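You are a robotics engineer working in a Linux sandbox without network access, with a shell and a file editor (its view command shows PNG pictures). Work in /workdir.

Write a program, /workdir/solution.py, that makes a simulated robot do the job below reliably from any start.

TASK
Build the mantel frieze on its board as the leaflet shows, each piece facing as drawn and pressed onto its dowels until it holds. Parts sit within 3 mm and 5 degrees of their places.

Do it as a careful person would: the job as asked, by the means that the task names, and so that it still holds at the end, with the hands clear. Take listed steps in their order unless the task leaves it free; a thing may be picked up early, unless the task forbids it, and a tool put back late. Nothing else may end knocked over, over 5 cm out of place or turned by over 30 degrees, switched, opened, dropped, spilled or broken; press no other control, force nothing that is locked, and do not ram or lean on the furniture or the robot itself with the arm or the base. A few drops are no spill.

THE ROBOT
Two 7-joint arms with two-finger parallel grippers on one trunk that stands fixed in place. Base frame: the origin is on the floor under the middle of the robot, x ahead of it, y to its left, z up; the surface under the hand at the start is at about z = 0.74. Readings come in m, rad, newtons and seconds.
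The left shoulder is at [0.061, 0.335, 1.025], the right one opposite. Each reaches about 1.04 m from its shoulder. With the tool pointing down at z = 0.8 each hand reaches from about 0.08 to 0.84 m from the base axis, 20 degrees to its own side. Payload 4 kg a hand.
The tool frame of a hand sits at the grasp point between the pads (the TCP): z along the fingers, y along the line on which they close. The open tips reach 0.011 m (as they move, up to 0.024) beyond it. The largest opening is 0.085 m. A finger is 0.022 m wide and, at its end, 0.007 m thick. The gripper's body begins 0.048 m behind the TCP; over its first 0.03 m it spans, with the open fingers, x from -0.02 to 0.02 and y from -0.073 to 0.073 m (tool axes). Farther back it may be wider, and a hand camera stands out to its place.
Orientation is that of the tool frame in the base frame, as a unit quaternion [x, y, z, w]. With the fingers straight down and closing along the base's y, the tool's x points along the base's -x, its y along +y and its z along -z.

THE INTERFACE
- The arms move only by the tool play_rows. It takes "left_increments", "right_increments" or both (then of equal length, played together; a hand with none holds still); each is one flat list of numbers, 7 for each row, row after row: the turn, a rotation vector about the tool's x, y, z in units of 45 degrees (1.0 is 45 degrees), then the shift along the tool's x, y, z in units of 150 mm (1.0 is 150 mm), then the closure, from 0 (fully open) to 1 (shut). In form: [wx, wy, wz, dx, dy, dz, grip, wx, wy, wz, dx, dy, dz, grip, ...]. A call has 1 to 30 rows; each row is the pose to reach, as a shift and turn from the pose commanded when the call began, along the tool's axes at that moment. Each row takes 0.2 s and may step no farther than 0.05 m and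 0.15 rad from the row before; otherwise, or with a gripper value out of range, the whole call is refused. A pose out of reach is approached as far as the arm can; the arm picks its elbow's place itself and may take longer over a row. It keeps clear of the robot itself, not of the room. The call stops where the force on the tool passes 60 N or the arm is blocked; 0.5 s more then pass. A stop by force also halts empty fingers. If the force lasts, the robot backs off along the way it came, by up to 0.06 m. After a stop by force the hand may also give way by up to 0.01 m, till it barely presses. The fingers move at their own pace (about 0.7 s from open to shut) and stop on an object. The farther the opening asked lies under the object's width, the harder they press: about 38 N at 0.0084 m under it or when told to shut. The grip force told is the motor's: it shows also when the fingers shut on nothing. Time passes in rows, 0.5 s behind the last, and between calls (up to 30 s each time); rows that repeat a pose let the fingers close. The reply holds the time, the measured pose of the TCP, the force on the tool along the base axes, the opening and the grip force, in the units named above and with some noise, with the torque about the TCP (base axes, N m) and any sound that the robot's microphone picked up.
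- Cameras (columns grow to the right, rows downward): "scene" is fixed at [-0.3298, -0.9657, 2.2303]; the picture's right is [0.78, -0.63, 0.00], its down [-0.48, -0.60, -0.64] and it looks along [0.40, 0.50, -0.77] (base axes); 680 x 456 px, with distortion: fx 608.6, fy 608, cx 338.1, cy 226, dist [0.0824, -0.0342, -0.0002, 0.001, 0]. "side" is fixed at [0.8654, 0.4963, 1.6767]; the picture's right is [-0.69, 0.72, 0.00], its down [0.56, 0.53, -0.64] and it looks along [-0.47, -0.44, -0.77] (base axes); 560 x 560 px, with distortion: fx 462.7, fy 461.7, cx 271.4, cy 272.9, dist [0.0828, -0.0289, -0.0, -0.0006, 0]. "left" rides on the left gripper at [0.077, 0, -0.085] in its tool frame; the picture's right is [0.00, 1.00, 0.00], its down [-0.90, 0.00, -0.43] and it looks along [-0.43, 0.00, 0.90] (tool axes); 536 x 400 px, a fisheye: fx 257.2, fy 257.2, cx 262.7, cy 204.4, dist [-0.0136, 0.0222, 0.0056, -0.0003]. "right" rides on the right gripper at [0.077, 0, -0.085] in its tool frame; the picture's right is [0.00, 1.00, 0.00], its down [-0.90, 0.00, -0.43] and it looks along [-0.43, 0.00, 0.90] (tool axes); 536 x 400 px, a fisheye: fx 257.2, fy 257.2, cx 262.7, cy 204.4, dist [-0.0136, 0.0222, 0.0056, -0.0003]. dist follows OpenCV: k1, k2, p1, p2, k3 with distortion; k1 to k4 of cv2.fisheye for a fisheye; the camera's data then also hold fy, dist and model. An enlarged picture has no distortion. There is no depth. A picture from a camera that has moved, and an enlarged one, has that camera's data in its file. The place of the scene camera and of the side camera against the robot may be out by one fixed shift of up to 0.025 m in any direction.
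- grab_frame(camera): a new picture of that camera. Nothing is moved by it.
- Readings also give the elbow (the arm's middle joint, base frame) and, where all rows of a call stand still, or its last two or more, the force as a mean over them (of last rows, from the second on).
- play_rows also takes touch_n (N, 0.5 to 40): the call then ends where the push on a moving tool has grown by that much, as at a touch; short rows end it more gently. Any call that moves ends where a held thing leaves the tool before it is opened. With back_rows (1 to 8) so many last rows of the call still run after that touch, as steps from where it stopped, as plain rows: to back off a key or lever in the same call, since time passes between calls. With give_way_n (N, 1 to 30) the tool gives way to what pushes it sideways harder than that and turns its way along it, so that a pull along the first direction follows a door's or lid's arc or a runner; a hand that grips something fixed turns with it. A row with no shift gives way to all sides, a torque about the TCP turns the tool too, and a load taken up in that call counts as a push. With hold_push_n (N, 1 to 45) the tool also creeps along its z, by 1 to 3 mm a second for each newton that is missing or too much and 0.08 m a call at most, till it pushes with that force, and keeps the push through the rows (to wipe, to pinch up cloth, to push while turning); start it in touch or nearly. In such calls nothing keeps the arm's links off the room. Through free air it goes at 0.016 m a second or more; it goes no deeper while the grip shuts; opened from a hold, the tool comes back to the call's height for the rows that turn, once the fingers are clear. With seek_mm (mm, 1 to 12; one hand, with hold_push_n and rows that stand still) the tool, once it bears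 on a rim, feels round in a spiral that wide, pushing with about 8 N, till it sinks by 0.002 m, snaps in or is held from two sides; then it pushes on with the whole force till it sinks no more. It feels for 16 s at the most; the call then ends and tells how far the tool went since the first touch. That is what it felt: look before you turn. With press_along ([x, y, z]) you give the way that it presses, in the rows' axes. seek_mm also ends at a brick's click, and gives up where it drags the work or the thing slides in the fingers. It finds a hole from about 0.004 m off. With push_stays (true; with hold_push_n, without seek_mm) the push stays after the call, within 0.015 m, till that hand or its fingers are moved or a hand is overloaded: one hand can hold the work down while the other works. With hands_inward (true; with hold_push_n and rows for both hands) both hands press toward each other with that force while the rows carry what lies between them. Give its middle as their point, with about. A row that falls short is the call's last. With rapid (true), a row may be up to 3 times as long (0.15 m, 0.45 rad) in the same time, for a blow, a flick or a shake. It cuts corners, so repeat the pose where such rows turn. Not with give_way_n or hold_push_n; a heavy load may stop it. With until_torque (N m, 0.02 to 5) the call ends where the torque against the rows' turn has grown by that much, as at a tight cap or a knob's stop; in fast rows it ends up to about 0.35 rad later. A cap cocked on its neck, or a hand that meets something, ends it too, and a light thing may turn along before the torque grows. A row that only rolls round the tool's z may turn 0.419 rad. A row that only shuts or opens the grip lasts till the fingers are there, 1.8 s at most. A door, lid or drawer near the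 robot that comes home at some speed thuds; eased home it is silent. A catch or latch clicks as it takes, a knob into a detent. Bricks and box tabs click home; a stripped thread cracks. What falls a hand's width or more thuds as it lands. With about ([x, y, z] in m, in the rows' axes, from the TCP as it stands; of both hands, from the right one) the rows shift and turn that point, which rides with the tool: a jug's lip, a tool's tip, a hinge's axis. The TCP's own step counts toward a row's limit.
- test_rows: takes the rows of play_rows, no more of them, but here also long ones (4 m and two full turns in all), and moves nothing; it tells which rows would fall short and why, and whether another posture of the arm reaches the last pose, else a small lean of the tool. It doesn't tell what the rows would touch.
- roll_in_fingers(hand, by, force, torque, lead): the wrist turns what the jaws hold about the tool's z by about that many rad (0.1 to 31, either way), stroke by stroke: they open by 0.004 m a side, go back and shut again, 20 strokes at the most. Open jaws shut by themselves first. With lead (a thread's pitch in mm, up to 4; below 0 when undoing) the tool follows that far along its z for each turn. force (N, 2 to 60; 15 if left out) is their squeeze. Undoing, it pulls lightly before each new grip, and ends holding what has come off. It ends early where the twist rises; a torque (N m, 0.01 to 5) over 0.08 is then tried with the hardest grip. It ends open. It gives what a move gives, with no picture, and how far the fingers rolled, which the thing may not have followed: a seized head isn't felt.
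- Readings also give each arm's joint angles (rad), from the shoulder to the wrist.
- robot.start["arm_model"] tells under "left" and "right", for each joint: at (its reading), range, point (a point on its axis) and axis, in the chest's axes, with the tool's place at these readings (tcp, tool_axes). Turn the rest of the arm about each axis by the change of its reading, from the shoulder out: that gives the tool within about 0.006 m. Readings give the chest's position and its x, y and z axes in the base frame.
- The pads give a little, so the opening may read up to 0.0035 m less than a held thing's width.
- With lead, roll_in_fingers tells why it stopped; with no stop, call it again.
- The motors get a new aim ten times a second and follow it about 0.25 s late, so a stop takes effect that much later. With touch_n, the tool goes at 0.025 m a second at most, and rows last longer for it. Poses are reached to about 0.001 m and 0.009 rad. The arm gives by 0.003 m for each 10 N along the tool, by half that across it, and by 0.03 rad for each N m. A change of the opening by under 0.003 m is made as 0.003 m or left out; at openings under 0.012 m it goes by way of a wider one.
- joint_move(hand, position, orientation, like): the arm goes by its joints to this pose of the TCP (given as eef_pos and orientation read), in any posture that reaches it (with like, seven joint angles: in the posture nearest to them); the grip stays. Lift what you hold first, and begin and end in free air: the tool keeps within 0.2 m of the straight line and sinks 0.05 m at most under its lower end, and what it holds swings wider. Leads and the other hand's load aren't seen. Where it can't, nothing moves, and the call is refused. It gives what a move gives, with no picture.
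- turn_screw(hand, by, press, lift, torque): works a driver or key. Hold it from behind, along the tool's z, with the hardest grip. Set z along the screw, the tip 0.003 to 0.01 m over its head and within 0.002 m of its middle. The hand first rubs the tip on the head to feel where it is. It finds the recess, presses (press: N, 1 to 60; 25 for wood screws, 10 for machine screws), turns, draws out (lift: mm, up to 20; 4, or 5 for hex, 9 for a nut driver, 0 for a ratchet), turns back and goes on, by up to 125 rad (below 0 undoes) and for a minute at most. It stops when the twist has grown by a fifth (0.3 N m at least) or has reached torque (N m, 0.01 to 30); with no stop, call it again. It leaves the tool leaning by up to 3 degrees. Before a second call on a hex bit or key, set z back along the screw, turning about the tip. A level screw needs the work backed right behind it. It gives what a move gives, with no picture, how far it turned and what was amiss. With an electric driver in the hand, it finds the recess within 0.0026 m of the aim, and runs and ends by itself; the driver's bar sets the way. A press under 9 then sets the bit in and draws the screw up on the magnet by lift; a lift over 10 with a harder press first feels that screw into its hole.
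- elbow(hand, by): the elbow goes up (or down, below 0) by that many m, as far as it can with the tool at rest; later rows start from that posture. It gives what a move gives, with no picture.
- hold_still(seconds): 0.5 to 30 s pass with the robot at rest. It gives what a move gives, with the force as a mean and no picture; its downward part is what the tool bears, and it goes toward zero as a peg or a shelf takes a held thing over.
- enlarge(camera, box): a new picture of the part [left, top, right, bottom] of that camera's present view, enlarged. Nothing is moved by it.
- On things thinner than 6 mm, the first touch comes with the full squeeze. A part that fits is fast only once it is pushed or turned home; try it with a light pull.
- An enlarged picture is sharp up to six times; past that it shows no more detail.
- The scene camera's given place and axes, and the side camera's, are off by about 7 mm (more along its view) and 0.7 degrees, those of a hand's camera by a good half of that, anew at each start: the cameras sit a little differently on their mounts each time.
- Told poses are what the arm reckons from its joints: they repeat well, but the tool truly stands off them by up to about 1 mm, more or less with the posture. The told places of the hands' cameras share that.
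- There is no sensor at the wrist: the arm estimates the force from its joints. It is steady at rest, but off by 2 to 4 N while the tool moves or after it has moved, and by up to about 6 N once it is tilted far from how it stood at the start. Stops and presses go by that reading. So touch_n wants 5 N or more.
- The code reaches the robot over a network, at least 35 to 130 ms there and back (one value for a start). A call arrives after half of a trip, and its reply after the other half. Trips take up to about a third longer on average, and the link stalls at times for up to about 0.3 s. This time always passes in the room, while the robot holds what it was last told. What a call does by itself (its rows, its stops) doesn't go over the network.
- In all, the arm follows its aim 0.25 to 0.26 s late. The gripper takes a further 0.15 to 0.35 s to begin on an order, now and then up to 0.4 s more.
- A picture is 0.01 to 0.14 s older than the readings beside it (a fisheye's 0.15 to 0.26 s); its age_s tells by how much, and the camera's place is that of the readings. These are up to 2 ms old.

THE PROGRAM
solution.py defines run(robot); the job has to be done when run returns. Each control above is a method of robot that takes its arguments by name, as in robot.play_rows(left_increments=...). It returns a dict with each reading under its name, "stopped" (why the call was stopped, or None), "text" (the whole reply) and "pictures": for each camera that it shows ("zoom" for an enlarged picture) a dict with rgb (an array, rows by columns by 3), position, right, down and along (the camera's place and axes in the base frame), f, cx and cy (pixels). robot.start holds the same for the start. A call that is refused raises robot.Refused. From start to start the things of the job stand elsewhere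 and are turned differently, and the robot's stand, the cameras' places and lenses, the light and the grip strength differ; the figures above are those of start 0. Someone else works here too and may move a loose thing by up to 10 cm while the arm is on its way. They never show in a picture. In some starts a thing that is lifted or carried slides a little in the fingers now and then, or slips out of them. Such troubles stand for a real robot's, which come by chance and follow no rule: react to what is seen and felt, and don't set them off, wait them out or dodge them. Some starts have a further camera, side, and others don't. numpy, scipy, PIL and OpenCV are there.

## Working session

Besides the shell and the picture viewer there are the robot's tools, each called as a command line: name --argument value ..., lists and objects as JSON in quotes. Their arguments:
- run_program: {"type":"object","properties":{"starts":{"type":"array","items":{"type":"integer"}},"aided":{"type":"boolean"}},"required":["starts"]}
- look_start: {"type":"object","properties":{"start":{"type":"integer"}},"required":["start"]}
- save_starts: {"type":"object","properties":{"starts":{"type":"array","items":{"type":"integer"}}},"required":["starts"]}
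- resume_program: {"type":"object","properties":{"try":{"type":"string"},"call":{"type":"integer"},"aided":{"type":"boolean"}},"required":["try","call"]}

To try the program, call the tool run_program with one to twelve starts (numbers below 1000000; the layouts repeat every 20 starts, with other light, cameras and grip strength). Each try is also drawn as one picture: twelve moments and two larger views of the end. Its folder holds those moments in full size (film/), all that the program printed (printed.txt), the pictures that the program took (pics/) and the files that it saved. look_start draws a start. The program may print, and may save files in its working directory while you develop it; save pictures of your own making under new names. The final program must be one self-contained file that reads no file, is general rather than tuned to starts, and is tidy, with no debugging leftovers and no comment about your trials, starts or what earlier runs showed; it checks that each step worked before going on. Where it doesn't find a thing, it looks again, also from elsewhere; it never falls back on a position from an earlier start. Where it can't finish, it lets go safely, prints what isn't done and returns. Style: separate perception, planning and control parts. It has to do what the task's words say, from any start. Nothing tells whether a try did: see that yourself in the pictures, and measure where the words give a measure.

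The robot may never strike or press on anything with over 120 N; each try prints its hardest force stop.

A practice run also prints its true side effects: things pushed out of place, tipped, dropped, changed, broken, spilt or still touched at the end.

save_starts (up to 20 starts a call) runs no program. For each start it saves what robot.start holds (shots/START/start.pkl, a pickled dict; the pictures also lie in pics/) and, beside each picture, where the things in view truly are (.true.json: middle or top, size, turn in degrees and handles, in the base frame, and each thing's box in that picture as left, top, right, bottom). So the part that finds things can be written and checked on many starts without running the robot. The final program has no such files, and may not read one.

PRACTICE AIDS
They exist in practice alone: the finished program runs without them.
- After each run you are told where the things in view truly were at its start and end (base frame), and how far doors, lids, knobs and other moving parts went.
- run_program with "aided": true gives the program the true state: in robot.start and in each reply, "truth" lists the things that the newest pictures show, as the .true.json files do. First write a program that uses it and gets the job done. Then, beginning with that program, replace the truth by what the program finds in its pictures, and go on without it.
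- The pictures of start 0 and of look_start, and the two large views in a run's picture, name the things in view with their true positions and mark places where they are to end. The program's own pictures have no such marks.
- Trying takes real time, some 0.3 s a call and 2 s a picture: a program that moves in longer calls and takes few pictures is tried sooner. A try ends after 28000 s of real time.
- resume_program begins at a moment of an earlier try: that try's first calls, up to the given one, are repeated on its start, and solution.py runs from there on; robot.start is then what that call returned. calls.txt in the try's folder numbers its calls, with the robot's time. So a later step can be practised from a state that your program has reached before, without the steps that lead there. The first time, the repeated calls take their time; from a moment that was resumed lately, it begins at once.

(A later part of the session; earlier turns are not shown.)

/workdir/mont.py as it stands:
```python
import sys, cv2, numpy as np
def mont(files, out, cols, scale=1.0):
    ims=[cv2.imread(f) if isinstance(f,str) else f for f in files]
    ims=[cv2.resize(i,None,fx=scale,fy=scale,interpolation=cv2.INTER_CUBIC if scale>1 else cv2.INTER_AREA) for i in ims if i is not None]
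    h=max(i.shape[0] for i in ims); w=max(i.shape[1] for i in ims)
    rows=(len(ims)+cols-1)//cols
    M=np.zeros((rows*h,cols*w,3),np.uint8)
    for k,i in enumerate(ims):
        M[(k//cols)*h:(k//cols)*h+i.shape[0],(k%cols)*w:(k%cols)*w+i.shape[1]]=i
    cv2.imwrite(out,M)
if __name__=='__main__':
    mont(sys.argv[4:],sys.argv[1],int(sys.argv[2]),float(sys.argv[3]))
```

View /workdir/v/a.png

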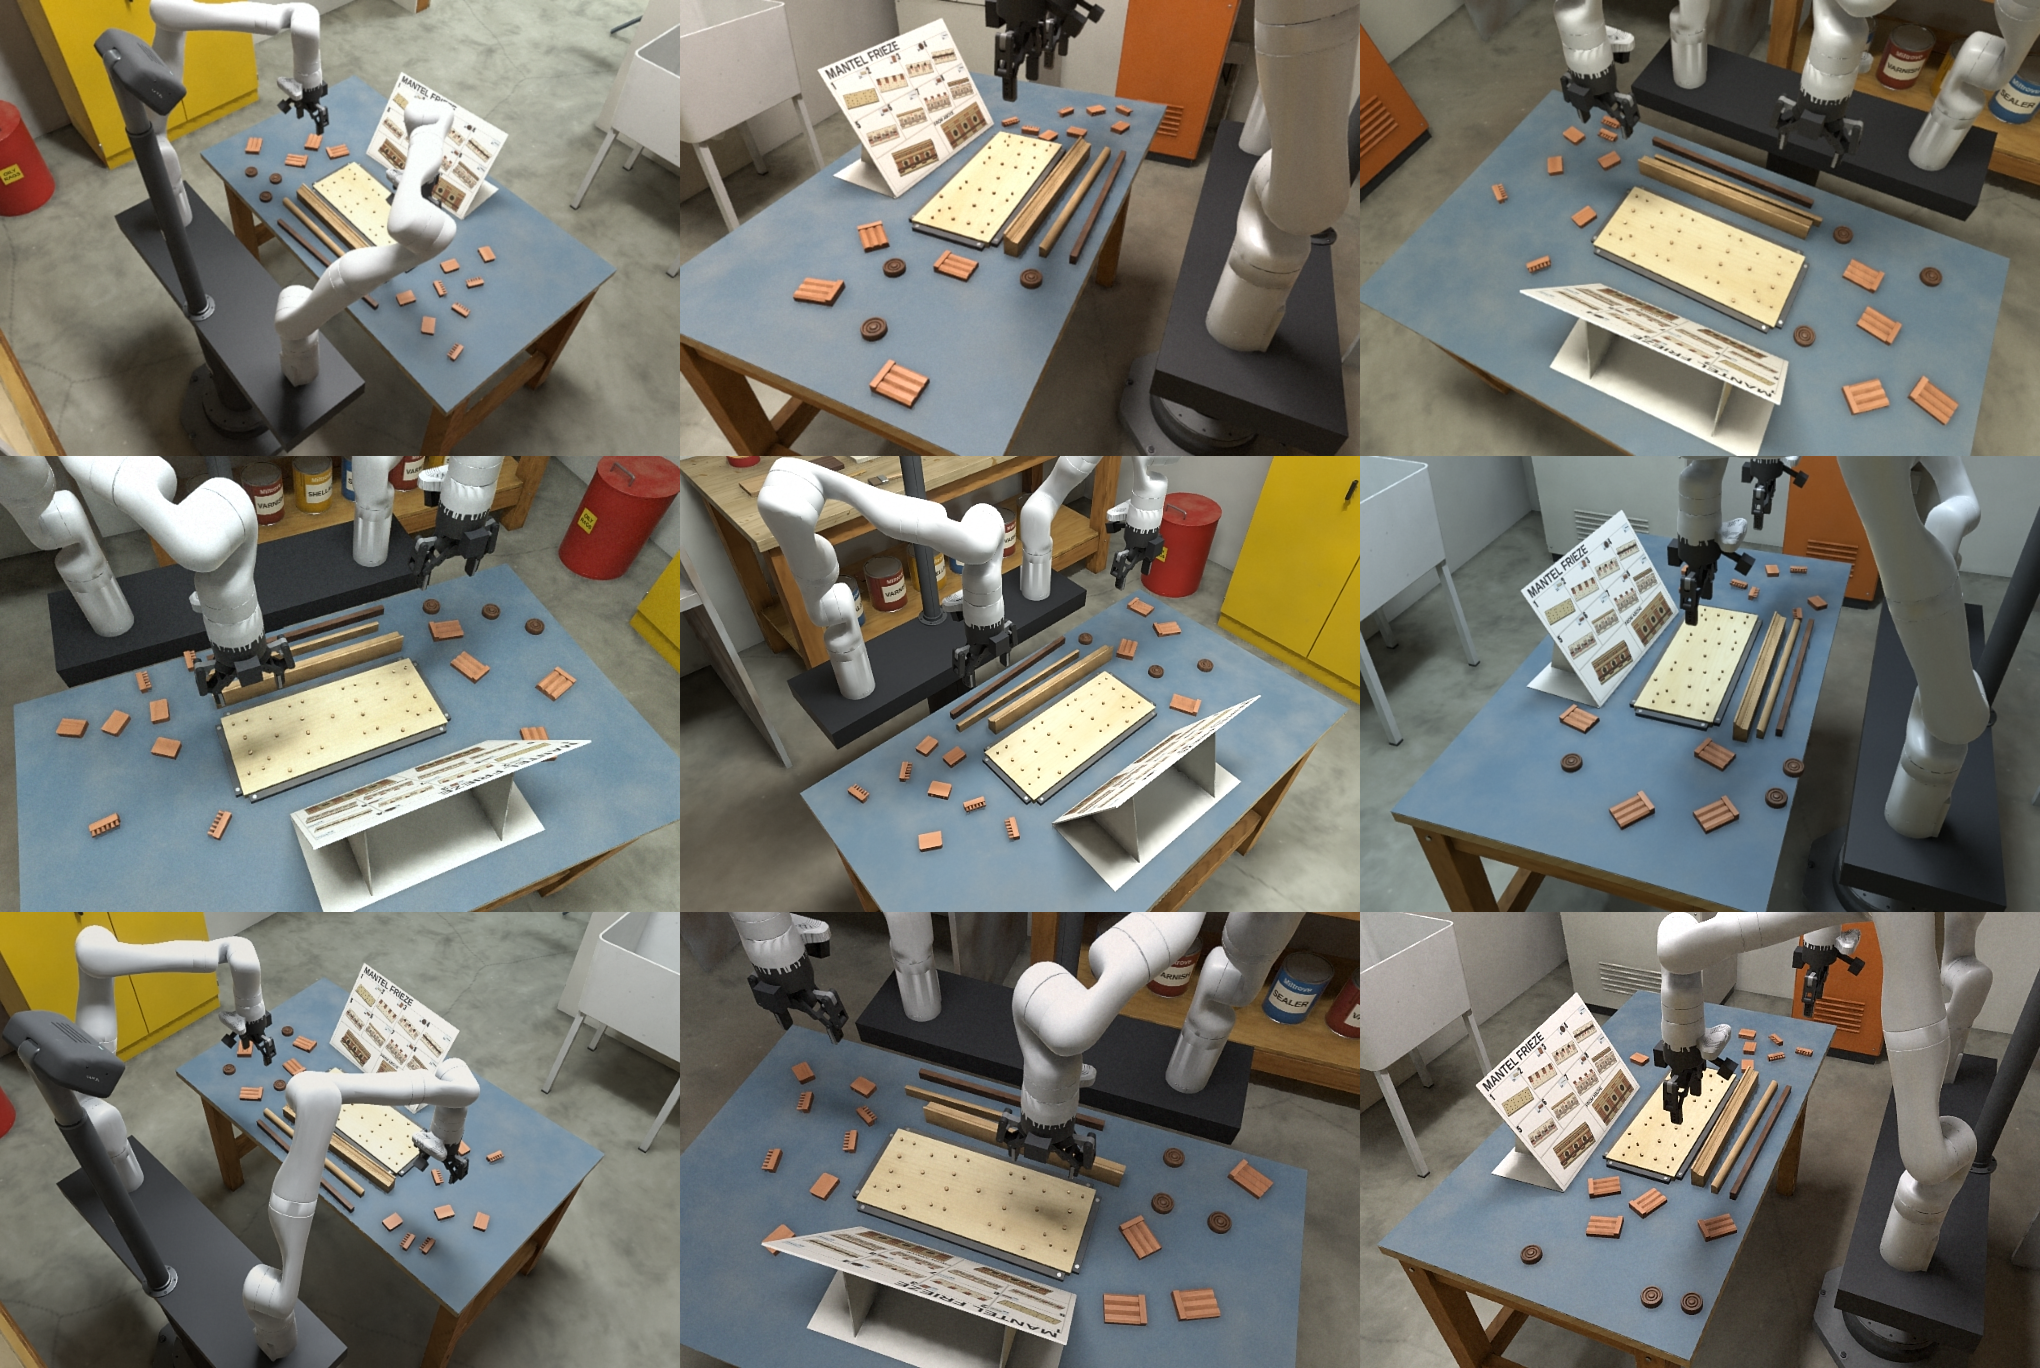

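View /workdir/v/b.png

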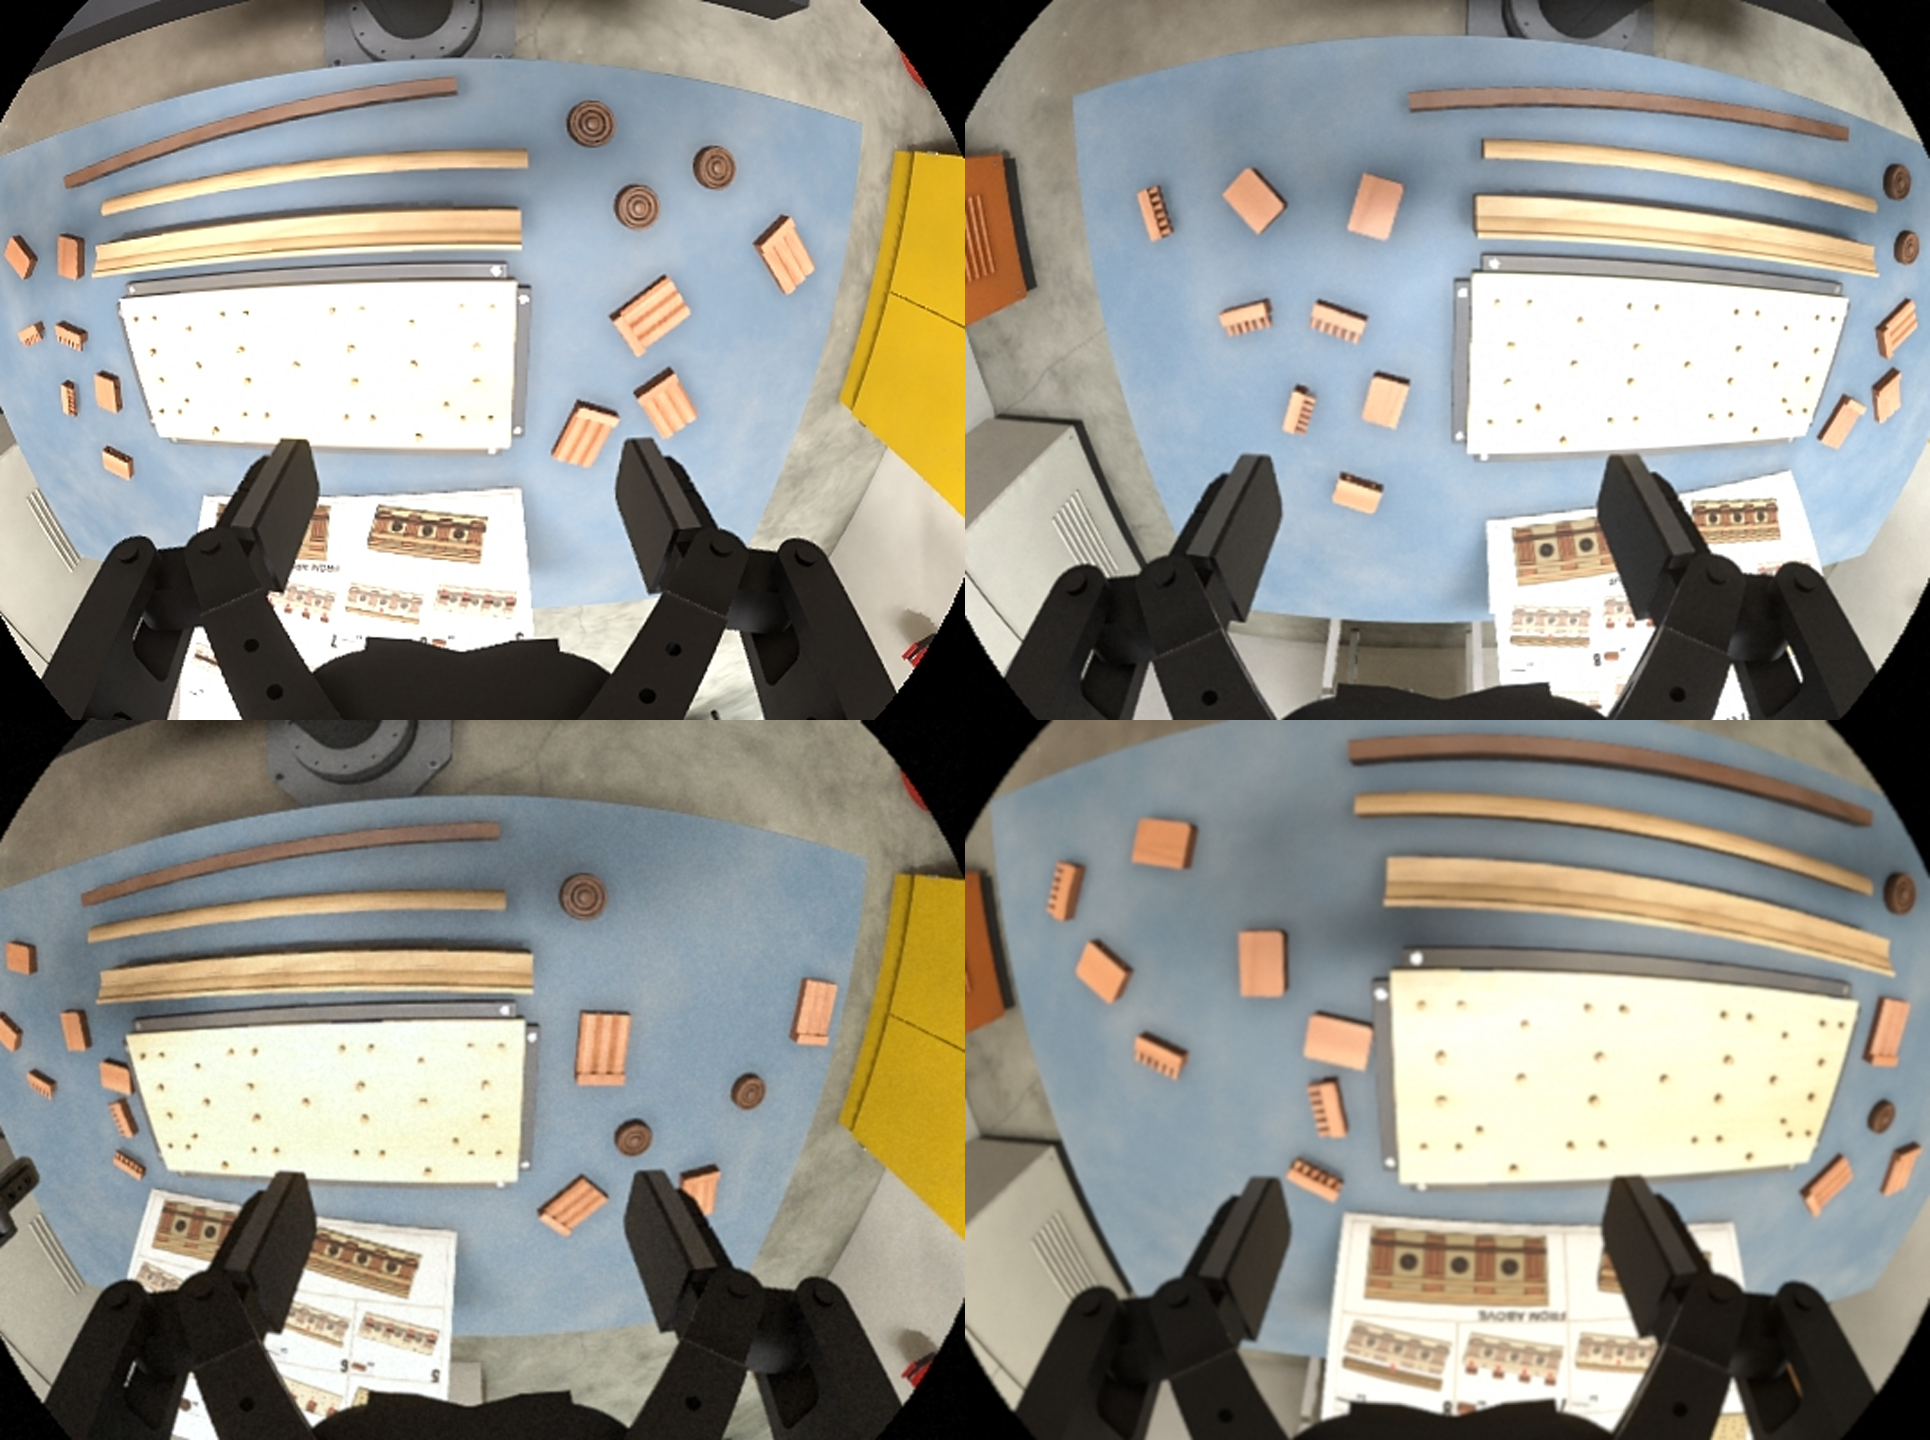

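```bash
cd /workdir; cat > solution.py <<'E'
import numpy as np
from scipy.spatial.transform import Rotation as Rot
def run(robot):
    r=robot.enlarge(camera='scene',box=[130,10,330,210])
    print({k:(v if k!='rgb' else v.shape) for k,v in r['pictures']['zoom'].items()})
    print(r['text'])
    r=robot.grab_frame(camera='left')
    print(r['text'], list(r['pictures']))
    # look at leaflet with left hand: tool turned so camera faces it
    R=Rot.from_euler('y',-25,degrees=True)*Rot.from_quat([0,1,0,0])
    r=robot.joint_move(hand='right',position=[0.4,-0.45,1.05],orientation=[0,1,0,0])
    print(r['text'])
    r=robot.joint_move(hand='left',position=[0.55,0.02,1.05],orientation=list(R.as_quat()))
    print(r['text'], list(r['pictures']))
    r=robot.grab_frame(camera='left')
    r=robot.play_rows(left_increments=[0,0,0,0,0,0,0])
    print(r['text'], list(r['pictures']), r.keys())
    r=robot.enlarge(camera='left',box=[130,80,400,280])
    print({k:(v if k!='rgb' else v.shape) for k,v in r['pictures']['zoom'].items()})
    r=robot.enlarge(camera='left',box=[220,150,320,225])
    print({k:(v if k!='rgb' else v.shape) for k,v in r['pictures']['zoom'].items()})
    print(r['text'])
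    print([a for a in dir(robot) if not a.startswith('_')])
E
```

```text
(no output)
```

run_program --starts '[1]' --aided true

```text
start 1: the program ran to its end; ended at 8 s after 8 calls; force stops 0; side effects: none; picture: runs/002_start1/film.png
truly, at the start (base frame, m): grooved block middle [0.501, 0.645, 0.748], turned -91.0 degrees; grooved block middle [0.55, 0.392, 0.748], turned -90.0 degrees; grooved block middle [0.738, 0.544, 0.748], turned 102.0 degrees; grooved block middle [0.745, 0.384, 0.748], turned -132.0 degrees; round rosette middle [0.409, 0.365, 0.747], turned 1.0 degrees; round rosette middle [0.654, 0.441, 0.747], turned -125.0 degrees; round rosette middle [0.6, 0.576, 0.747], turned 9.0 degrees; dark flat band middle [0.36, 0.075, 0.751], turned -89.0 degrees; toothed strip middle [0.581, -0.319, 0.748], turned 64.0 degrees; toothed strip middle [0.7, -0.191, 0.748], turned -123.0 degrees; toothed strip middle [0.427, -0.397, 0.748], turned -28.0 degrees; toothed strip middle [0.631, -0.171, 0.748], turned 6.0 degrees; rounded moulding middle [0.408, 0.08, 0.753], turned -91.0 degrees; tall block middle [0.574, -0.157, 0.747], turned -105.0 degrees; tall block middle [0.511, -0.21, 0.747], turned 176.0 degrees; tall block middle [0.503, -0.365, 0.747], turned 48.0 degrees
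truly, at the end (base frame, m): grooved block middle [0.501, 0.645, 0.748], turned -91.0 degrees; grooved block middle [0.55, 0.392, 0.748], turned -90.0 degrees; grooved block middle [0.738, 0.544, 0.748], turned 102.0 degrees; grooved block middle [0.745, 0.384, 0.748], turned -132.0 degrees; round rosette middle [0.409, 0.365, 0.747], turned 1.0 degrees; round rosette middle [0.654, 0.441, 0.747], turned -125.0 degrees; round rosette middle [0.6, 0.576, 0.747], turned 9.0 degrees; dark flat band middle [0.36, 0.075, 0.751], turned -89.0 degrees; toothed strip middle [0.581, -0.319, 0.748], turned 64.0 degrees; toothed strip middle [0.7, -0.191, 0.748], turned -123.0 degrees; toothed strip middle [0.427, -0.397, 0.748], turned -28.0 degrees; toothed strip middle [0.631, -0.171, 0.748], turned 6.0 degrees; rounded moulding middle [0.408, 0.08, 0.753], turned -91.0 degrees; tall block middle [0.574, -0.157, 0.747], turned -105.0 degrees; tall block middle [0.511, -0.21, 0.747], turned 176.0 degrees; tall block middle [0.503, -0.365, 0.747], turned 48.0 degrees
e: 0.0
left_joint angles: [0.473, 0.447, -0.368, 1.4, 0.531, 1.056, 2.155]
left_elbow: [0.222, 0.2531, 1.405]
right_eef_pos: [0.3998, -0.45, 1.0501]
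right_orientation: [0.002, 1.0, -0.001, 0.0]
right_force: [-0.2, 0.8, 1.6]
right_wrist_torque: [-0.1, -0.02, 0.04]
right_gripper_width: 0.0853
right_finger_force: 0.0
right_joint angles: [-1.229, 0.876, -1.897, 1.674, 0.834, 1.752, 2.505]
right_elbow: [0.1541, -0.636, 1.299]
chest position: [-0.0, -0.0001, 1.0247]
chest axes: [[1.0, -0.0001, 0.0], [0.0001, 1.0, -0.0001], [0.0, 0.0001, 1.0]] []
time: 8.1
left_eef_pos: [0.5505, 0.0204, 1.0497]
left_orientation: [0.0, 0.976, 0.0, 0.216]
left_force: [0.8, 1.4, -0.1]
left_mean force: [0.9, 1.28, -0.26]
left_wrist_torque: [0.11, 0.03, -0.06]
left_gripper_width: 0.0853
left_finger_force: 0.0
left_joint angles: [0.473, 0.447, -0.368, 1.396, 0.531, 1.059, 2.157]
left_elbow: [0.2231, 0.2531, 1.405]
right_eef_pos: [0.3998, -0.45, 1.05]
right_orientation: [0.002, 1.0, -0.001, 0.0]
right_force: [-0.1, 0.8, 1.6]
right_mean force: [-0.09, 0.77, 1.59]
right_wrist_torque: [-0.1, -0.02, 0.04]
right_gripper_width: 0.0853
right_finger_force: 0.0
right_joint angles: [-1.229, 0.878, -1.897, 1.674, 0.834, 1.752, 2.505]
right_elbow: [0.1542, -0.6361, 1.2981]
left joints allow a turn about the tool's z of: [1.047, -6.283]
chest position: [-0.0, -0.0001, 1.0247]
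chest axes: [[1.0, 0.0, 0.0], [0.0, 1.0, 0.0], [0.0, 0.0, 1.0]] [] dict_keys(['stopped', 'text', 'time', 'left_eef_pos', 'left_orientation', 'left_force', 'left_mean force', 'left_wrist_torque', 'left_gripper_width', 'left_finger_force', 'left_joint angles', 'left_elbow', 'right_eef_pos', 'right_orientation', 'right_force', 'right_mean force', 'right_wrist_torque', 'right_gripper_width', 'right_finger_force', 'right_joint angles', 'right_elbow', "left joints allow a turn about the tool's z of", 'chest position', 'chest axes', 'truth', 'pictures'])
{'position': array([0.4454, 0.0203, 1.094 ]), 'right': array([0.0011, 1.    , 0.0012]), 'down': array([ 0.6368, -0.0017,  0.7711]), 'along': array([ 7.711e-01, -1.000e-04, -6.368e-01]), 'f': 420.5, 'cx': 262.2, 'cy': 320.7, 'age_s': 0.176, 'rgb': (536, 536, 3)}
{'position': array([0.4454, 0.0203, 1.094 ]), 'right': array([0.0011, 1.    , 0.0012]), 'down': array([ 0.6368, -0.0017,  0.7711]), 'along': array([ 7.711e-01, -1.000e-04, -6.368e-01]), 'f': 1338.0, 'cx': 227.6, 'cy': 359.1, 'age_s': 0.18, 'rgb': (536, 536, 3)}
5.20 times; it has an f, cx and cy of its own
['Refused', 'start']
```

```bash
cd /workdir; ls -R runs/002_start1; cat runs/002_start1/calls.txt | cut -c1-200; head -c 1500 runs/002_start1/printed.txt; python3 mont.py v/a.png 2 1.6 runs/002_start1/pics/00[1-9]*.png
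```

```text
runs/002_start1:
calls.txt
film
film.png
pics
printed.txt
solution.py

runs/002_start1/film:
00_0s.png
01_0s.png
02_0s.png
03_7s.png
04_7s.png
05_7s.png
06_7s.png
07_7s.png
08_7s.png
09_8s.png
10_8s.png
11_8s.png

runs/002_start1/pics:
000_left.json
000_left.png
000_right.json
000_right.png
000_scene.json
000_scene.png
000_side.json
000_side.png
001_zoom.json
001_zoom.png
002_left.json
002_left.png
006_left.json
006_left.png
008_zoom.json
008_zoom.png
009_zoom.json
009_zoom.png
1 0.1 s enlarge
2 0.1 s grab_frame
3 4.6 s joint_move
4 7.3 s joint_move
5 7.3 s grab_frame
6 8.1 s play_rows
7 8.2 s enlarge
8 8.2 s enlarge
{'position': array([0.1714, 0.965 , 1.394 ]), 'right': array([-0.9152, -0.4031,  0.    ]), 'down': array([-0.2488,  0.5649, -0.7867]), 'along': array([ 0.3171, -0.72  , -0.6173]), 'f': 1127.8, 'cx': 586.6, 'cy': 491.9, 'age_s': 0.089, 'rgb': (455, 680, 3)}
2.31 times; it has an f, cx and cy of its own
taken ['left']
time: 4.6
left_eef_pos: [0.4738, 0.2663, 1.0705]
left_orientation: [0.0, 1.0, 0.0, 0.0]
left_force: [0.0, 0.2, -0.2]
left_wrist_torque: [-0.03, -0.06, 0.02]
left_gripper_width: 0.0853
left_finger_force: 0.1
left_joint angles: [-0.25, 0.309, -0.557, 1.459, 0.164, 1.419, 2.833]
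left_elbow: [0.18, 0.367, 1.4269]
right_eef_pos: [0.3995, -0.4503, 1.0499]
right_orientation: [0.002, 1.0, 0.0, 0.0]
right_force: [0.1, 1.3, 0.3]
right_wrist_torque: [-0.06, 0.02, -0.06]
right_gripper_width: 0.0853
right_finger_force: 0.1
right_joint angles: [-1.23, 0.878, -1.899, 1.674, 0.834, 1.752, 2.505]
right_elbow: [0.1541, -0.636, 1.2981]
chest position: [-0.0, -0.0001, 1.0247]
chest axes: [[1.0, 0.0, 0.0], [0.0, 1.0, 0.0], [0.0, 0.0, 1.0]]
time: 7.3
left_eef_pos: [0.5503, 0.0202, 1.0493]
left_orientation: [0.001, 0.976, 0.0, 0.217]
left_force: [0.8, 1.0, -0.3]
left_wrist_torque: [0.15, -0.05, -0.06]
left_gripper_width: 0.0853
left_finger_force: 0.0
left_joint angles: [0.473, 0.447, -0.368, 1.4, 0.531, 1.056, 2.155]
left_elbow: [0.222, 0.2531, 1.405]
right_eef_pos: [0.3998, -0.45, 1.0501]
right_orientation: [0.002, 1.0, -0.001, 0.0]
right_force: [-0.2, 0.8, 1.6]
right_wrist_torque: [-0
```

View /workdir/v/a.png

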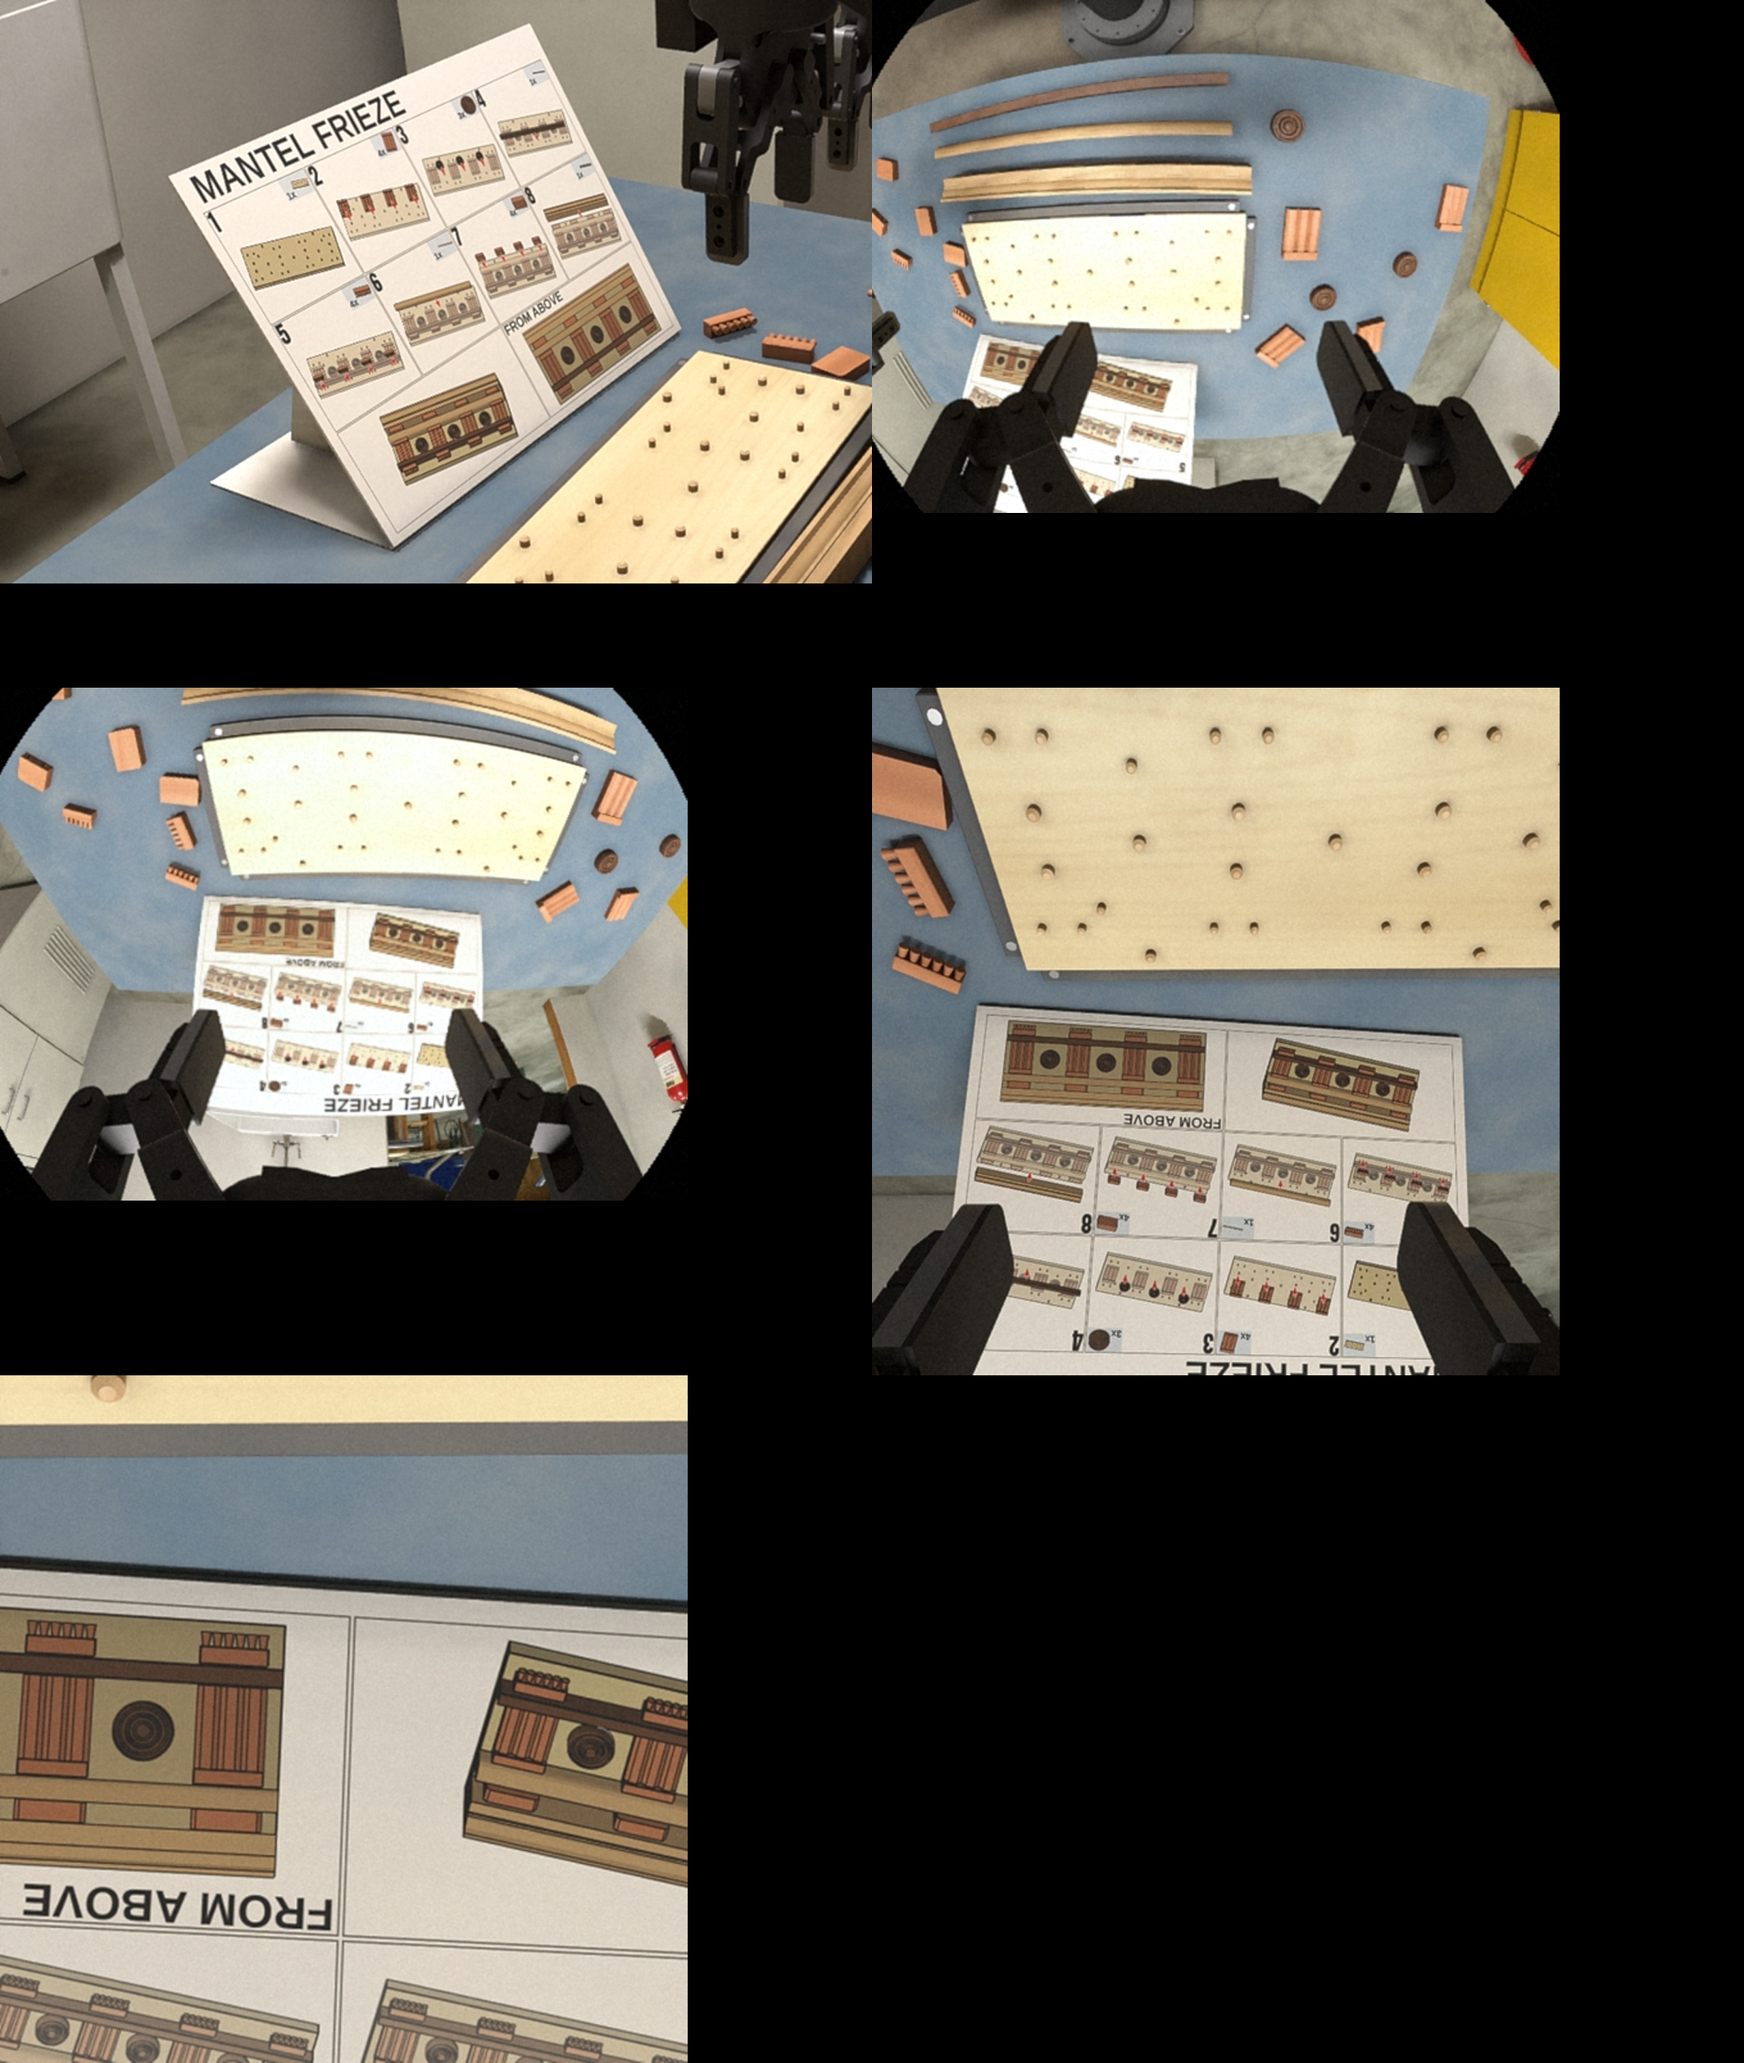

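View /workdir/runs/002_start1/film.png

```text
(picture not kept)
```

```bash
cd /workdir; cat > xlib.py <<'E'
import numpy as np, cv2, pickle, time
from scipy.spatial.transform import Rotation as Rot
np.set_printoptions(precision=4,suppress=True,linewidth=150)
DOWN=Rot.from_quat([0,1,0,0])
def down(yaw=0,pitch=0):
    return Rot.from_euler('z',yaw,degrees=True)*Rot.from_euler('y',pitch,degrees=True)*DOWN
def project(c,P):
    P=np.atleast_2d(P)-c['position']
    x,y,z=P@c['right'],P@c['down'],P@c['along']
    m=c.get('model')
    if m=='fisheye':
        r=np.hypot(x,y)+1e-12; t=np.arctan2(r,z); k=c['dist']
        d=t*(1+k[0]*t**2+k[1]*t**4+k[2]*t**6+k[3]*t**8)
        u,v=x*d/r,y*d/r
    else:
        u,v=x/z,y/z
        if m=='radial':
            k=c['dist']; r2=u*u+v*v; s=1+k[0]*r2+k[1]*r2**2+k[4]*r2**3
            u,v=u*s+2*k[2]*u*v+k[3]*(r2+2*u*u), v*s+k[2]*(r2+2*v*v)+2*k[3]*u*v
    return np.c_[c['f']*u+c['cx'],c.get('fy',c['f'])*v+c['cy']]
class X:
    def __init__(s,robot):
        s.r=robot; s.last=robot.start; s.grip={'left':0,'right':0}; s.shots=[]
        s.fish={h:dict(robot.start['pictures'][h]) for h in ('left','right') if h in robot.start.get('pictures',{})}
    def pose(s,h): return np.array(s.last[h+'_eef_pos']),Rot.from_quat(s.last[h+'_orientation'])
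    def rows(s,h,p,R,step=0.04,grip=None,hold=0,**kw):
        p0,R0=s.pose(h)
        if grip is not None: s.grip[h]=grip
        d=R0.inv().apply(np.array(p)-p0); w=(R0.inv()*R).as_rotvec()
        n=int(max(1,np.ceil(np.linalg.norm(d)/step),np.ceil(np.linalg.norm(w)/0.14)))
        rows=[]
        for i in list(range(1,n+1))+[n]*hold:
            rows+=list(w*i/n/(np.pi/4))+list(d*i/n/0.15)+[s.grip[h]]
        s.last=s.r.play_rows(**{h+'_increments':[float(a) for a in rows]},**kw)
        return s.last
    def jm(s,h,p,R,**kw):
        s.last=s.r.joint_move(hand=h,position=[float(a) for a in p],orientation=[float(a) for a in R.as_quat()],**kw); return s.last
    def cam(s,h):
        p,R=s.pose(h); c=dict(s.fish.get(h) or dict(f=257.2,fy=257.2,cx=262.7,cy=204.4,dist=[0,0,0,0],model='fisheye'))
        c['position']=p+R.apply([0.077,0,-0.085]); c['right']=R.apply([0,1,0]); c['down']=R.apply([-0.903,0,-0.4295]); c['along']=R.apply([-0.4295,0,0.903])
        return c
    def zoom(s,h,P,half=45,tag=''):
        u,v=project(s.cam(h),P)[0]
        box=[int(max(0,u-half)),int(max(0,v-half)),int(min(535,u+half)),int(min(399,v+half))]
        r=s.r.enlarge(camera=h,box=box); z=r['pictures']['zoom']; z['tag']=tag; z['box']=box; z['pose']=(s.last[h+'_eef_pos'],s.last[h+'_orientation']); z['hand']=h
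        s.shots.append(z); return z
    def aim(s,h,P,dist,yaw=0,tilt=0):
        # camera looks at P from dist, view direction tilted from vertical by tilt
        R=down(yaw,25.4-tilt); a=R.apply([-0.4295,0,0.903])
        return np.array(P)-a*dist-R.apply([0.077,0,-0.085]),R
    def save(s,n='shots.pkl'): pickle.dump(s.shots,open(n,'wb'))
    def show(s,h,t=''):
        L=s.last; print(t,'t',L['time'],L[h+'_eef_pos'],L[h+'_orientation'],'F',L[h+'_force'],'T',L[h+'_wrist_torque'],'w',L[h+'_gripper_width'],L[h+'_finger_force'],L['stopped'])
E
cat > e1.py <<'E'
def run(robot):
    x=X(robot)
    x.jm('right',[0.4,-0.45,1.05],down())
    x.jm('left',[0.58,0.02,1.03],down(0,-28))
    x.rows('left',*x.pose('left'),hold=2)
    robot.grab_frame(camera='left')
    for v in (170,225,280):
        for u in (195,265,335):
            z=robot.enlarge(camera='left',box=[u-44,v-44,u+44,v+44])['pictures']['zoom']; x.shots.append(z)
    x.save()
E
cat xlib.py e1.py > solution.py
```

```text
(no output)
```

run_program --starts '[1]'

```text
start 1: the program ran to its end; ended at 9 s after 13 calls; force stops 0; side effects: none; picture: runs/003_start1/film.png
truly, at the start (base frame, m): grooved block middle [0.501, 0.645, 0.748], turned -91.0 degrees; grooved block middle [0.55, 0.392, 0.748], turned -90.0 degrees; grooved block middle [0.738, 0.544, 0.748], turned 102.0 degrees; grooved block middle [0.745, 0.384, 0.748], turned -132.0 degrees; round rosette middle [0.409, 0.365, 0.747], turned 1.0 degrees; round rosette middle [0.654, 0.441, 0.747], turned -125.0 degrees; round rosette middle [0.6, 0.576, 0.747], turned 9.0 degrees; dark flat band middle [0.36, 0.075, 0.751], turned -89.0 degrees; toothed strip middle [0.581, -0.319, 0.748], turned 64.0 degrees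; toothed strip middle [0.7, -0.191, 0.748], turned -123.0 degrees; toothed strip middle [0.427, -0.397, 0.748], turned -28.0 degrees; toothed strip middle [0.631, -0.171, 0.748], turned 6.0 degrees; rounded moulding middle [0.408, 0.08, 0.753], turned -91.0 degrees; tall block middle [0.574, -0.157, 0.747], turned -105.0 degrees; tall block middle [0.511, -0.21, 0.747], turned 176.0 degrees; tall block middle [0.503, -0.365, 0.747], turned 48.0 degrees
truly, at the end (base frame, m): grooved block middle [0.501, 0.645, 0.748], turned -91.0 degrees; grooved block middle [0.55, 0.392, 0.748], turned -90.0 degrees; grooved block middle [0.738, 0.544, 0.748], turned 102.0 degrees; grooved block middle [0.745, 0.384, 0.748], turned -132.0 degrees; round rosette middle [0.409, 0.365, 0.747], turned 1.0 degrees; round rosette middle [0.654, 0.441, 0.747], turned -125.0 degrees; round rosette middle [0.6, 0.576, 0.747], turned 9.0 degrees; dark flat band middle [0.36, 0.075, 0.751], turned -89.0 degrees; toothed strip middle [0.581, -0.319, 0.748], turned 64.0 degrees; toothed strip middle [0.7, -0.191, 0.748], turned -123.0 degrees; toothed strip middle [0.427, -0.397, 0.748], turned -28.0 degrees; toothed strip middle [0.631, -0.171, 0.748], turned 6.0 degrees; rounded moulding middle [0.408, 0.08, 0.753], turned -91.0 degrees; tall block middle [0.574, -0.157, 0.747], turned -105.0 degrees; tall block middle [0.511, -0.21, 0.747], turned 176.0 degrees; tall block middle [0.503, -0.365, 0.747], turned 48.0 degrees
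```

```bash
cd /workdir; ls runs/003_start1 . ; python3 - <<'E'
import pickle,cv2,numpy as np
from xlib import *
import glob
f=glob.glob('runs/003_start1/**/shots.pkl',recursive=True); print(f)
S=pickle.load(open(f[0],'rb'))
c0=S[4]
# stitch onto a pinhole looking along the same axis
W,H=2000,1700; F=1500
uu,vv=np.meshgrid(np.arange(W),np.arange(H))
R=np.c_[c0['right'],c0['down'],c0['along']]
t=np.radians(14); Rx=Rot.from_euler('x',-t).as_matrix()
D=np.stack([-(uu-W/2)/F,-(vv-H/2)/F,np.ones_like(uu)],-1).reshape(-1,3)@(R@Rx).T+c0['position']
out=np.zeros((H,W,3),np.uint8)
for z in S:
    print(z['f'],z['cx'],z['cy'],z['along'])
    p=project(z,D).astype(np.float32).reshape(H,W,2)
    im=cv2.remap(z['rgb'],p[...,0],p[...,1],cv2.INTER_LINEAR)
    m=(p.min(-1)>1)&(p.max(-1)<534)
    out[m]=im[m]
cv2.imwrite('v/a.png',out[...,::-1])
E
```

```text
.:
e1.py
mont.py
pics
runs
shots
solution.py
start0
v
xlib.py

runs/003_start1:
calls.txt
film
film.png
pics
printed.txt
shots.pkl
solution.py
['runs/003_start1/shots.pkl']
1379.0 663.1 473.2 [ 0.8027  0.004  -0.5964]
1499.6 253.7 478.5 [ 0.8027  0.004  -0.5963]
1361.6 -150.9 471.9 [ 0.8027  0.004  -0.5963]
1400.4 665.8 143.7 [ 0.8027  0.004  -0.5963]
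1516.5 253.5 140.9 [ 0.8027  0.004  -0.5963]
1382.5 -153.2 144.3 [ 0.8027  0.0039 -0.5963]
1283.9 651.8 -158.9 [ 0.8027  0.0039 -0.5963]
1391.4 254.0 -172.2 [ 0.8027  0.004  -0.5963]
1274.8 -140.3 -158.4 [ 0.8027  0.004  -0.5963]
```

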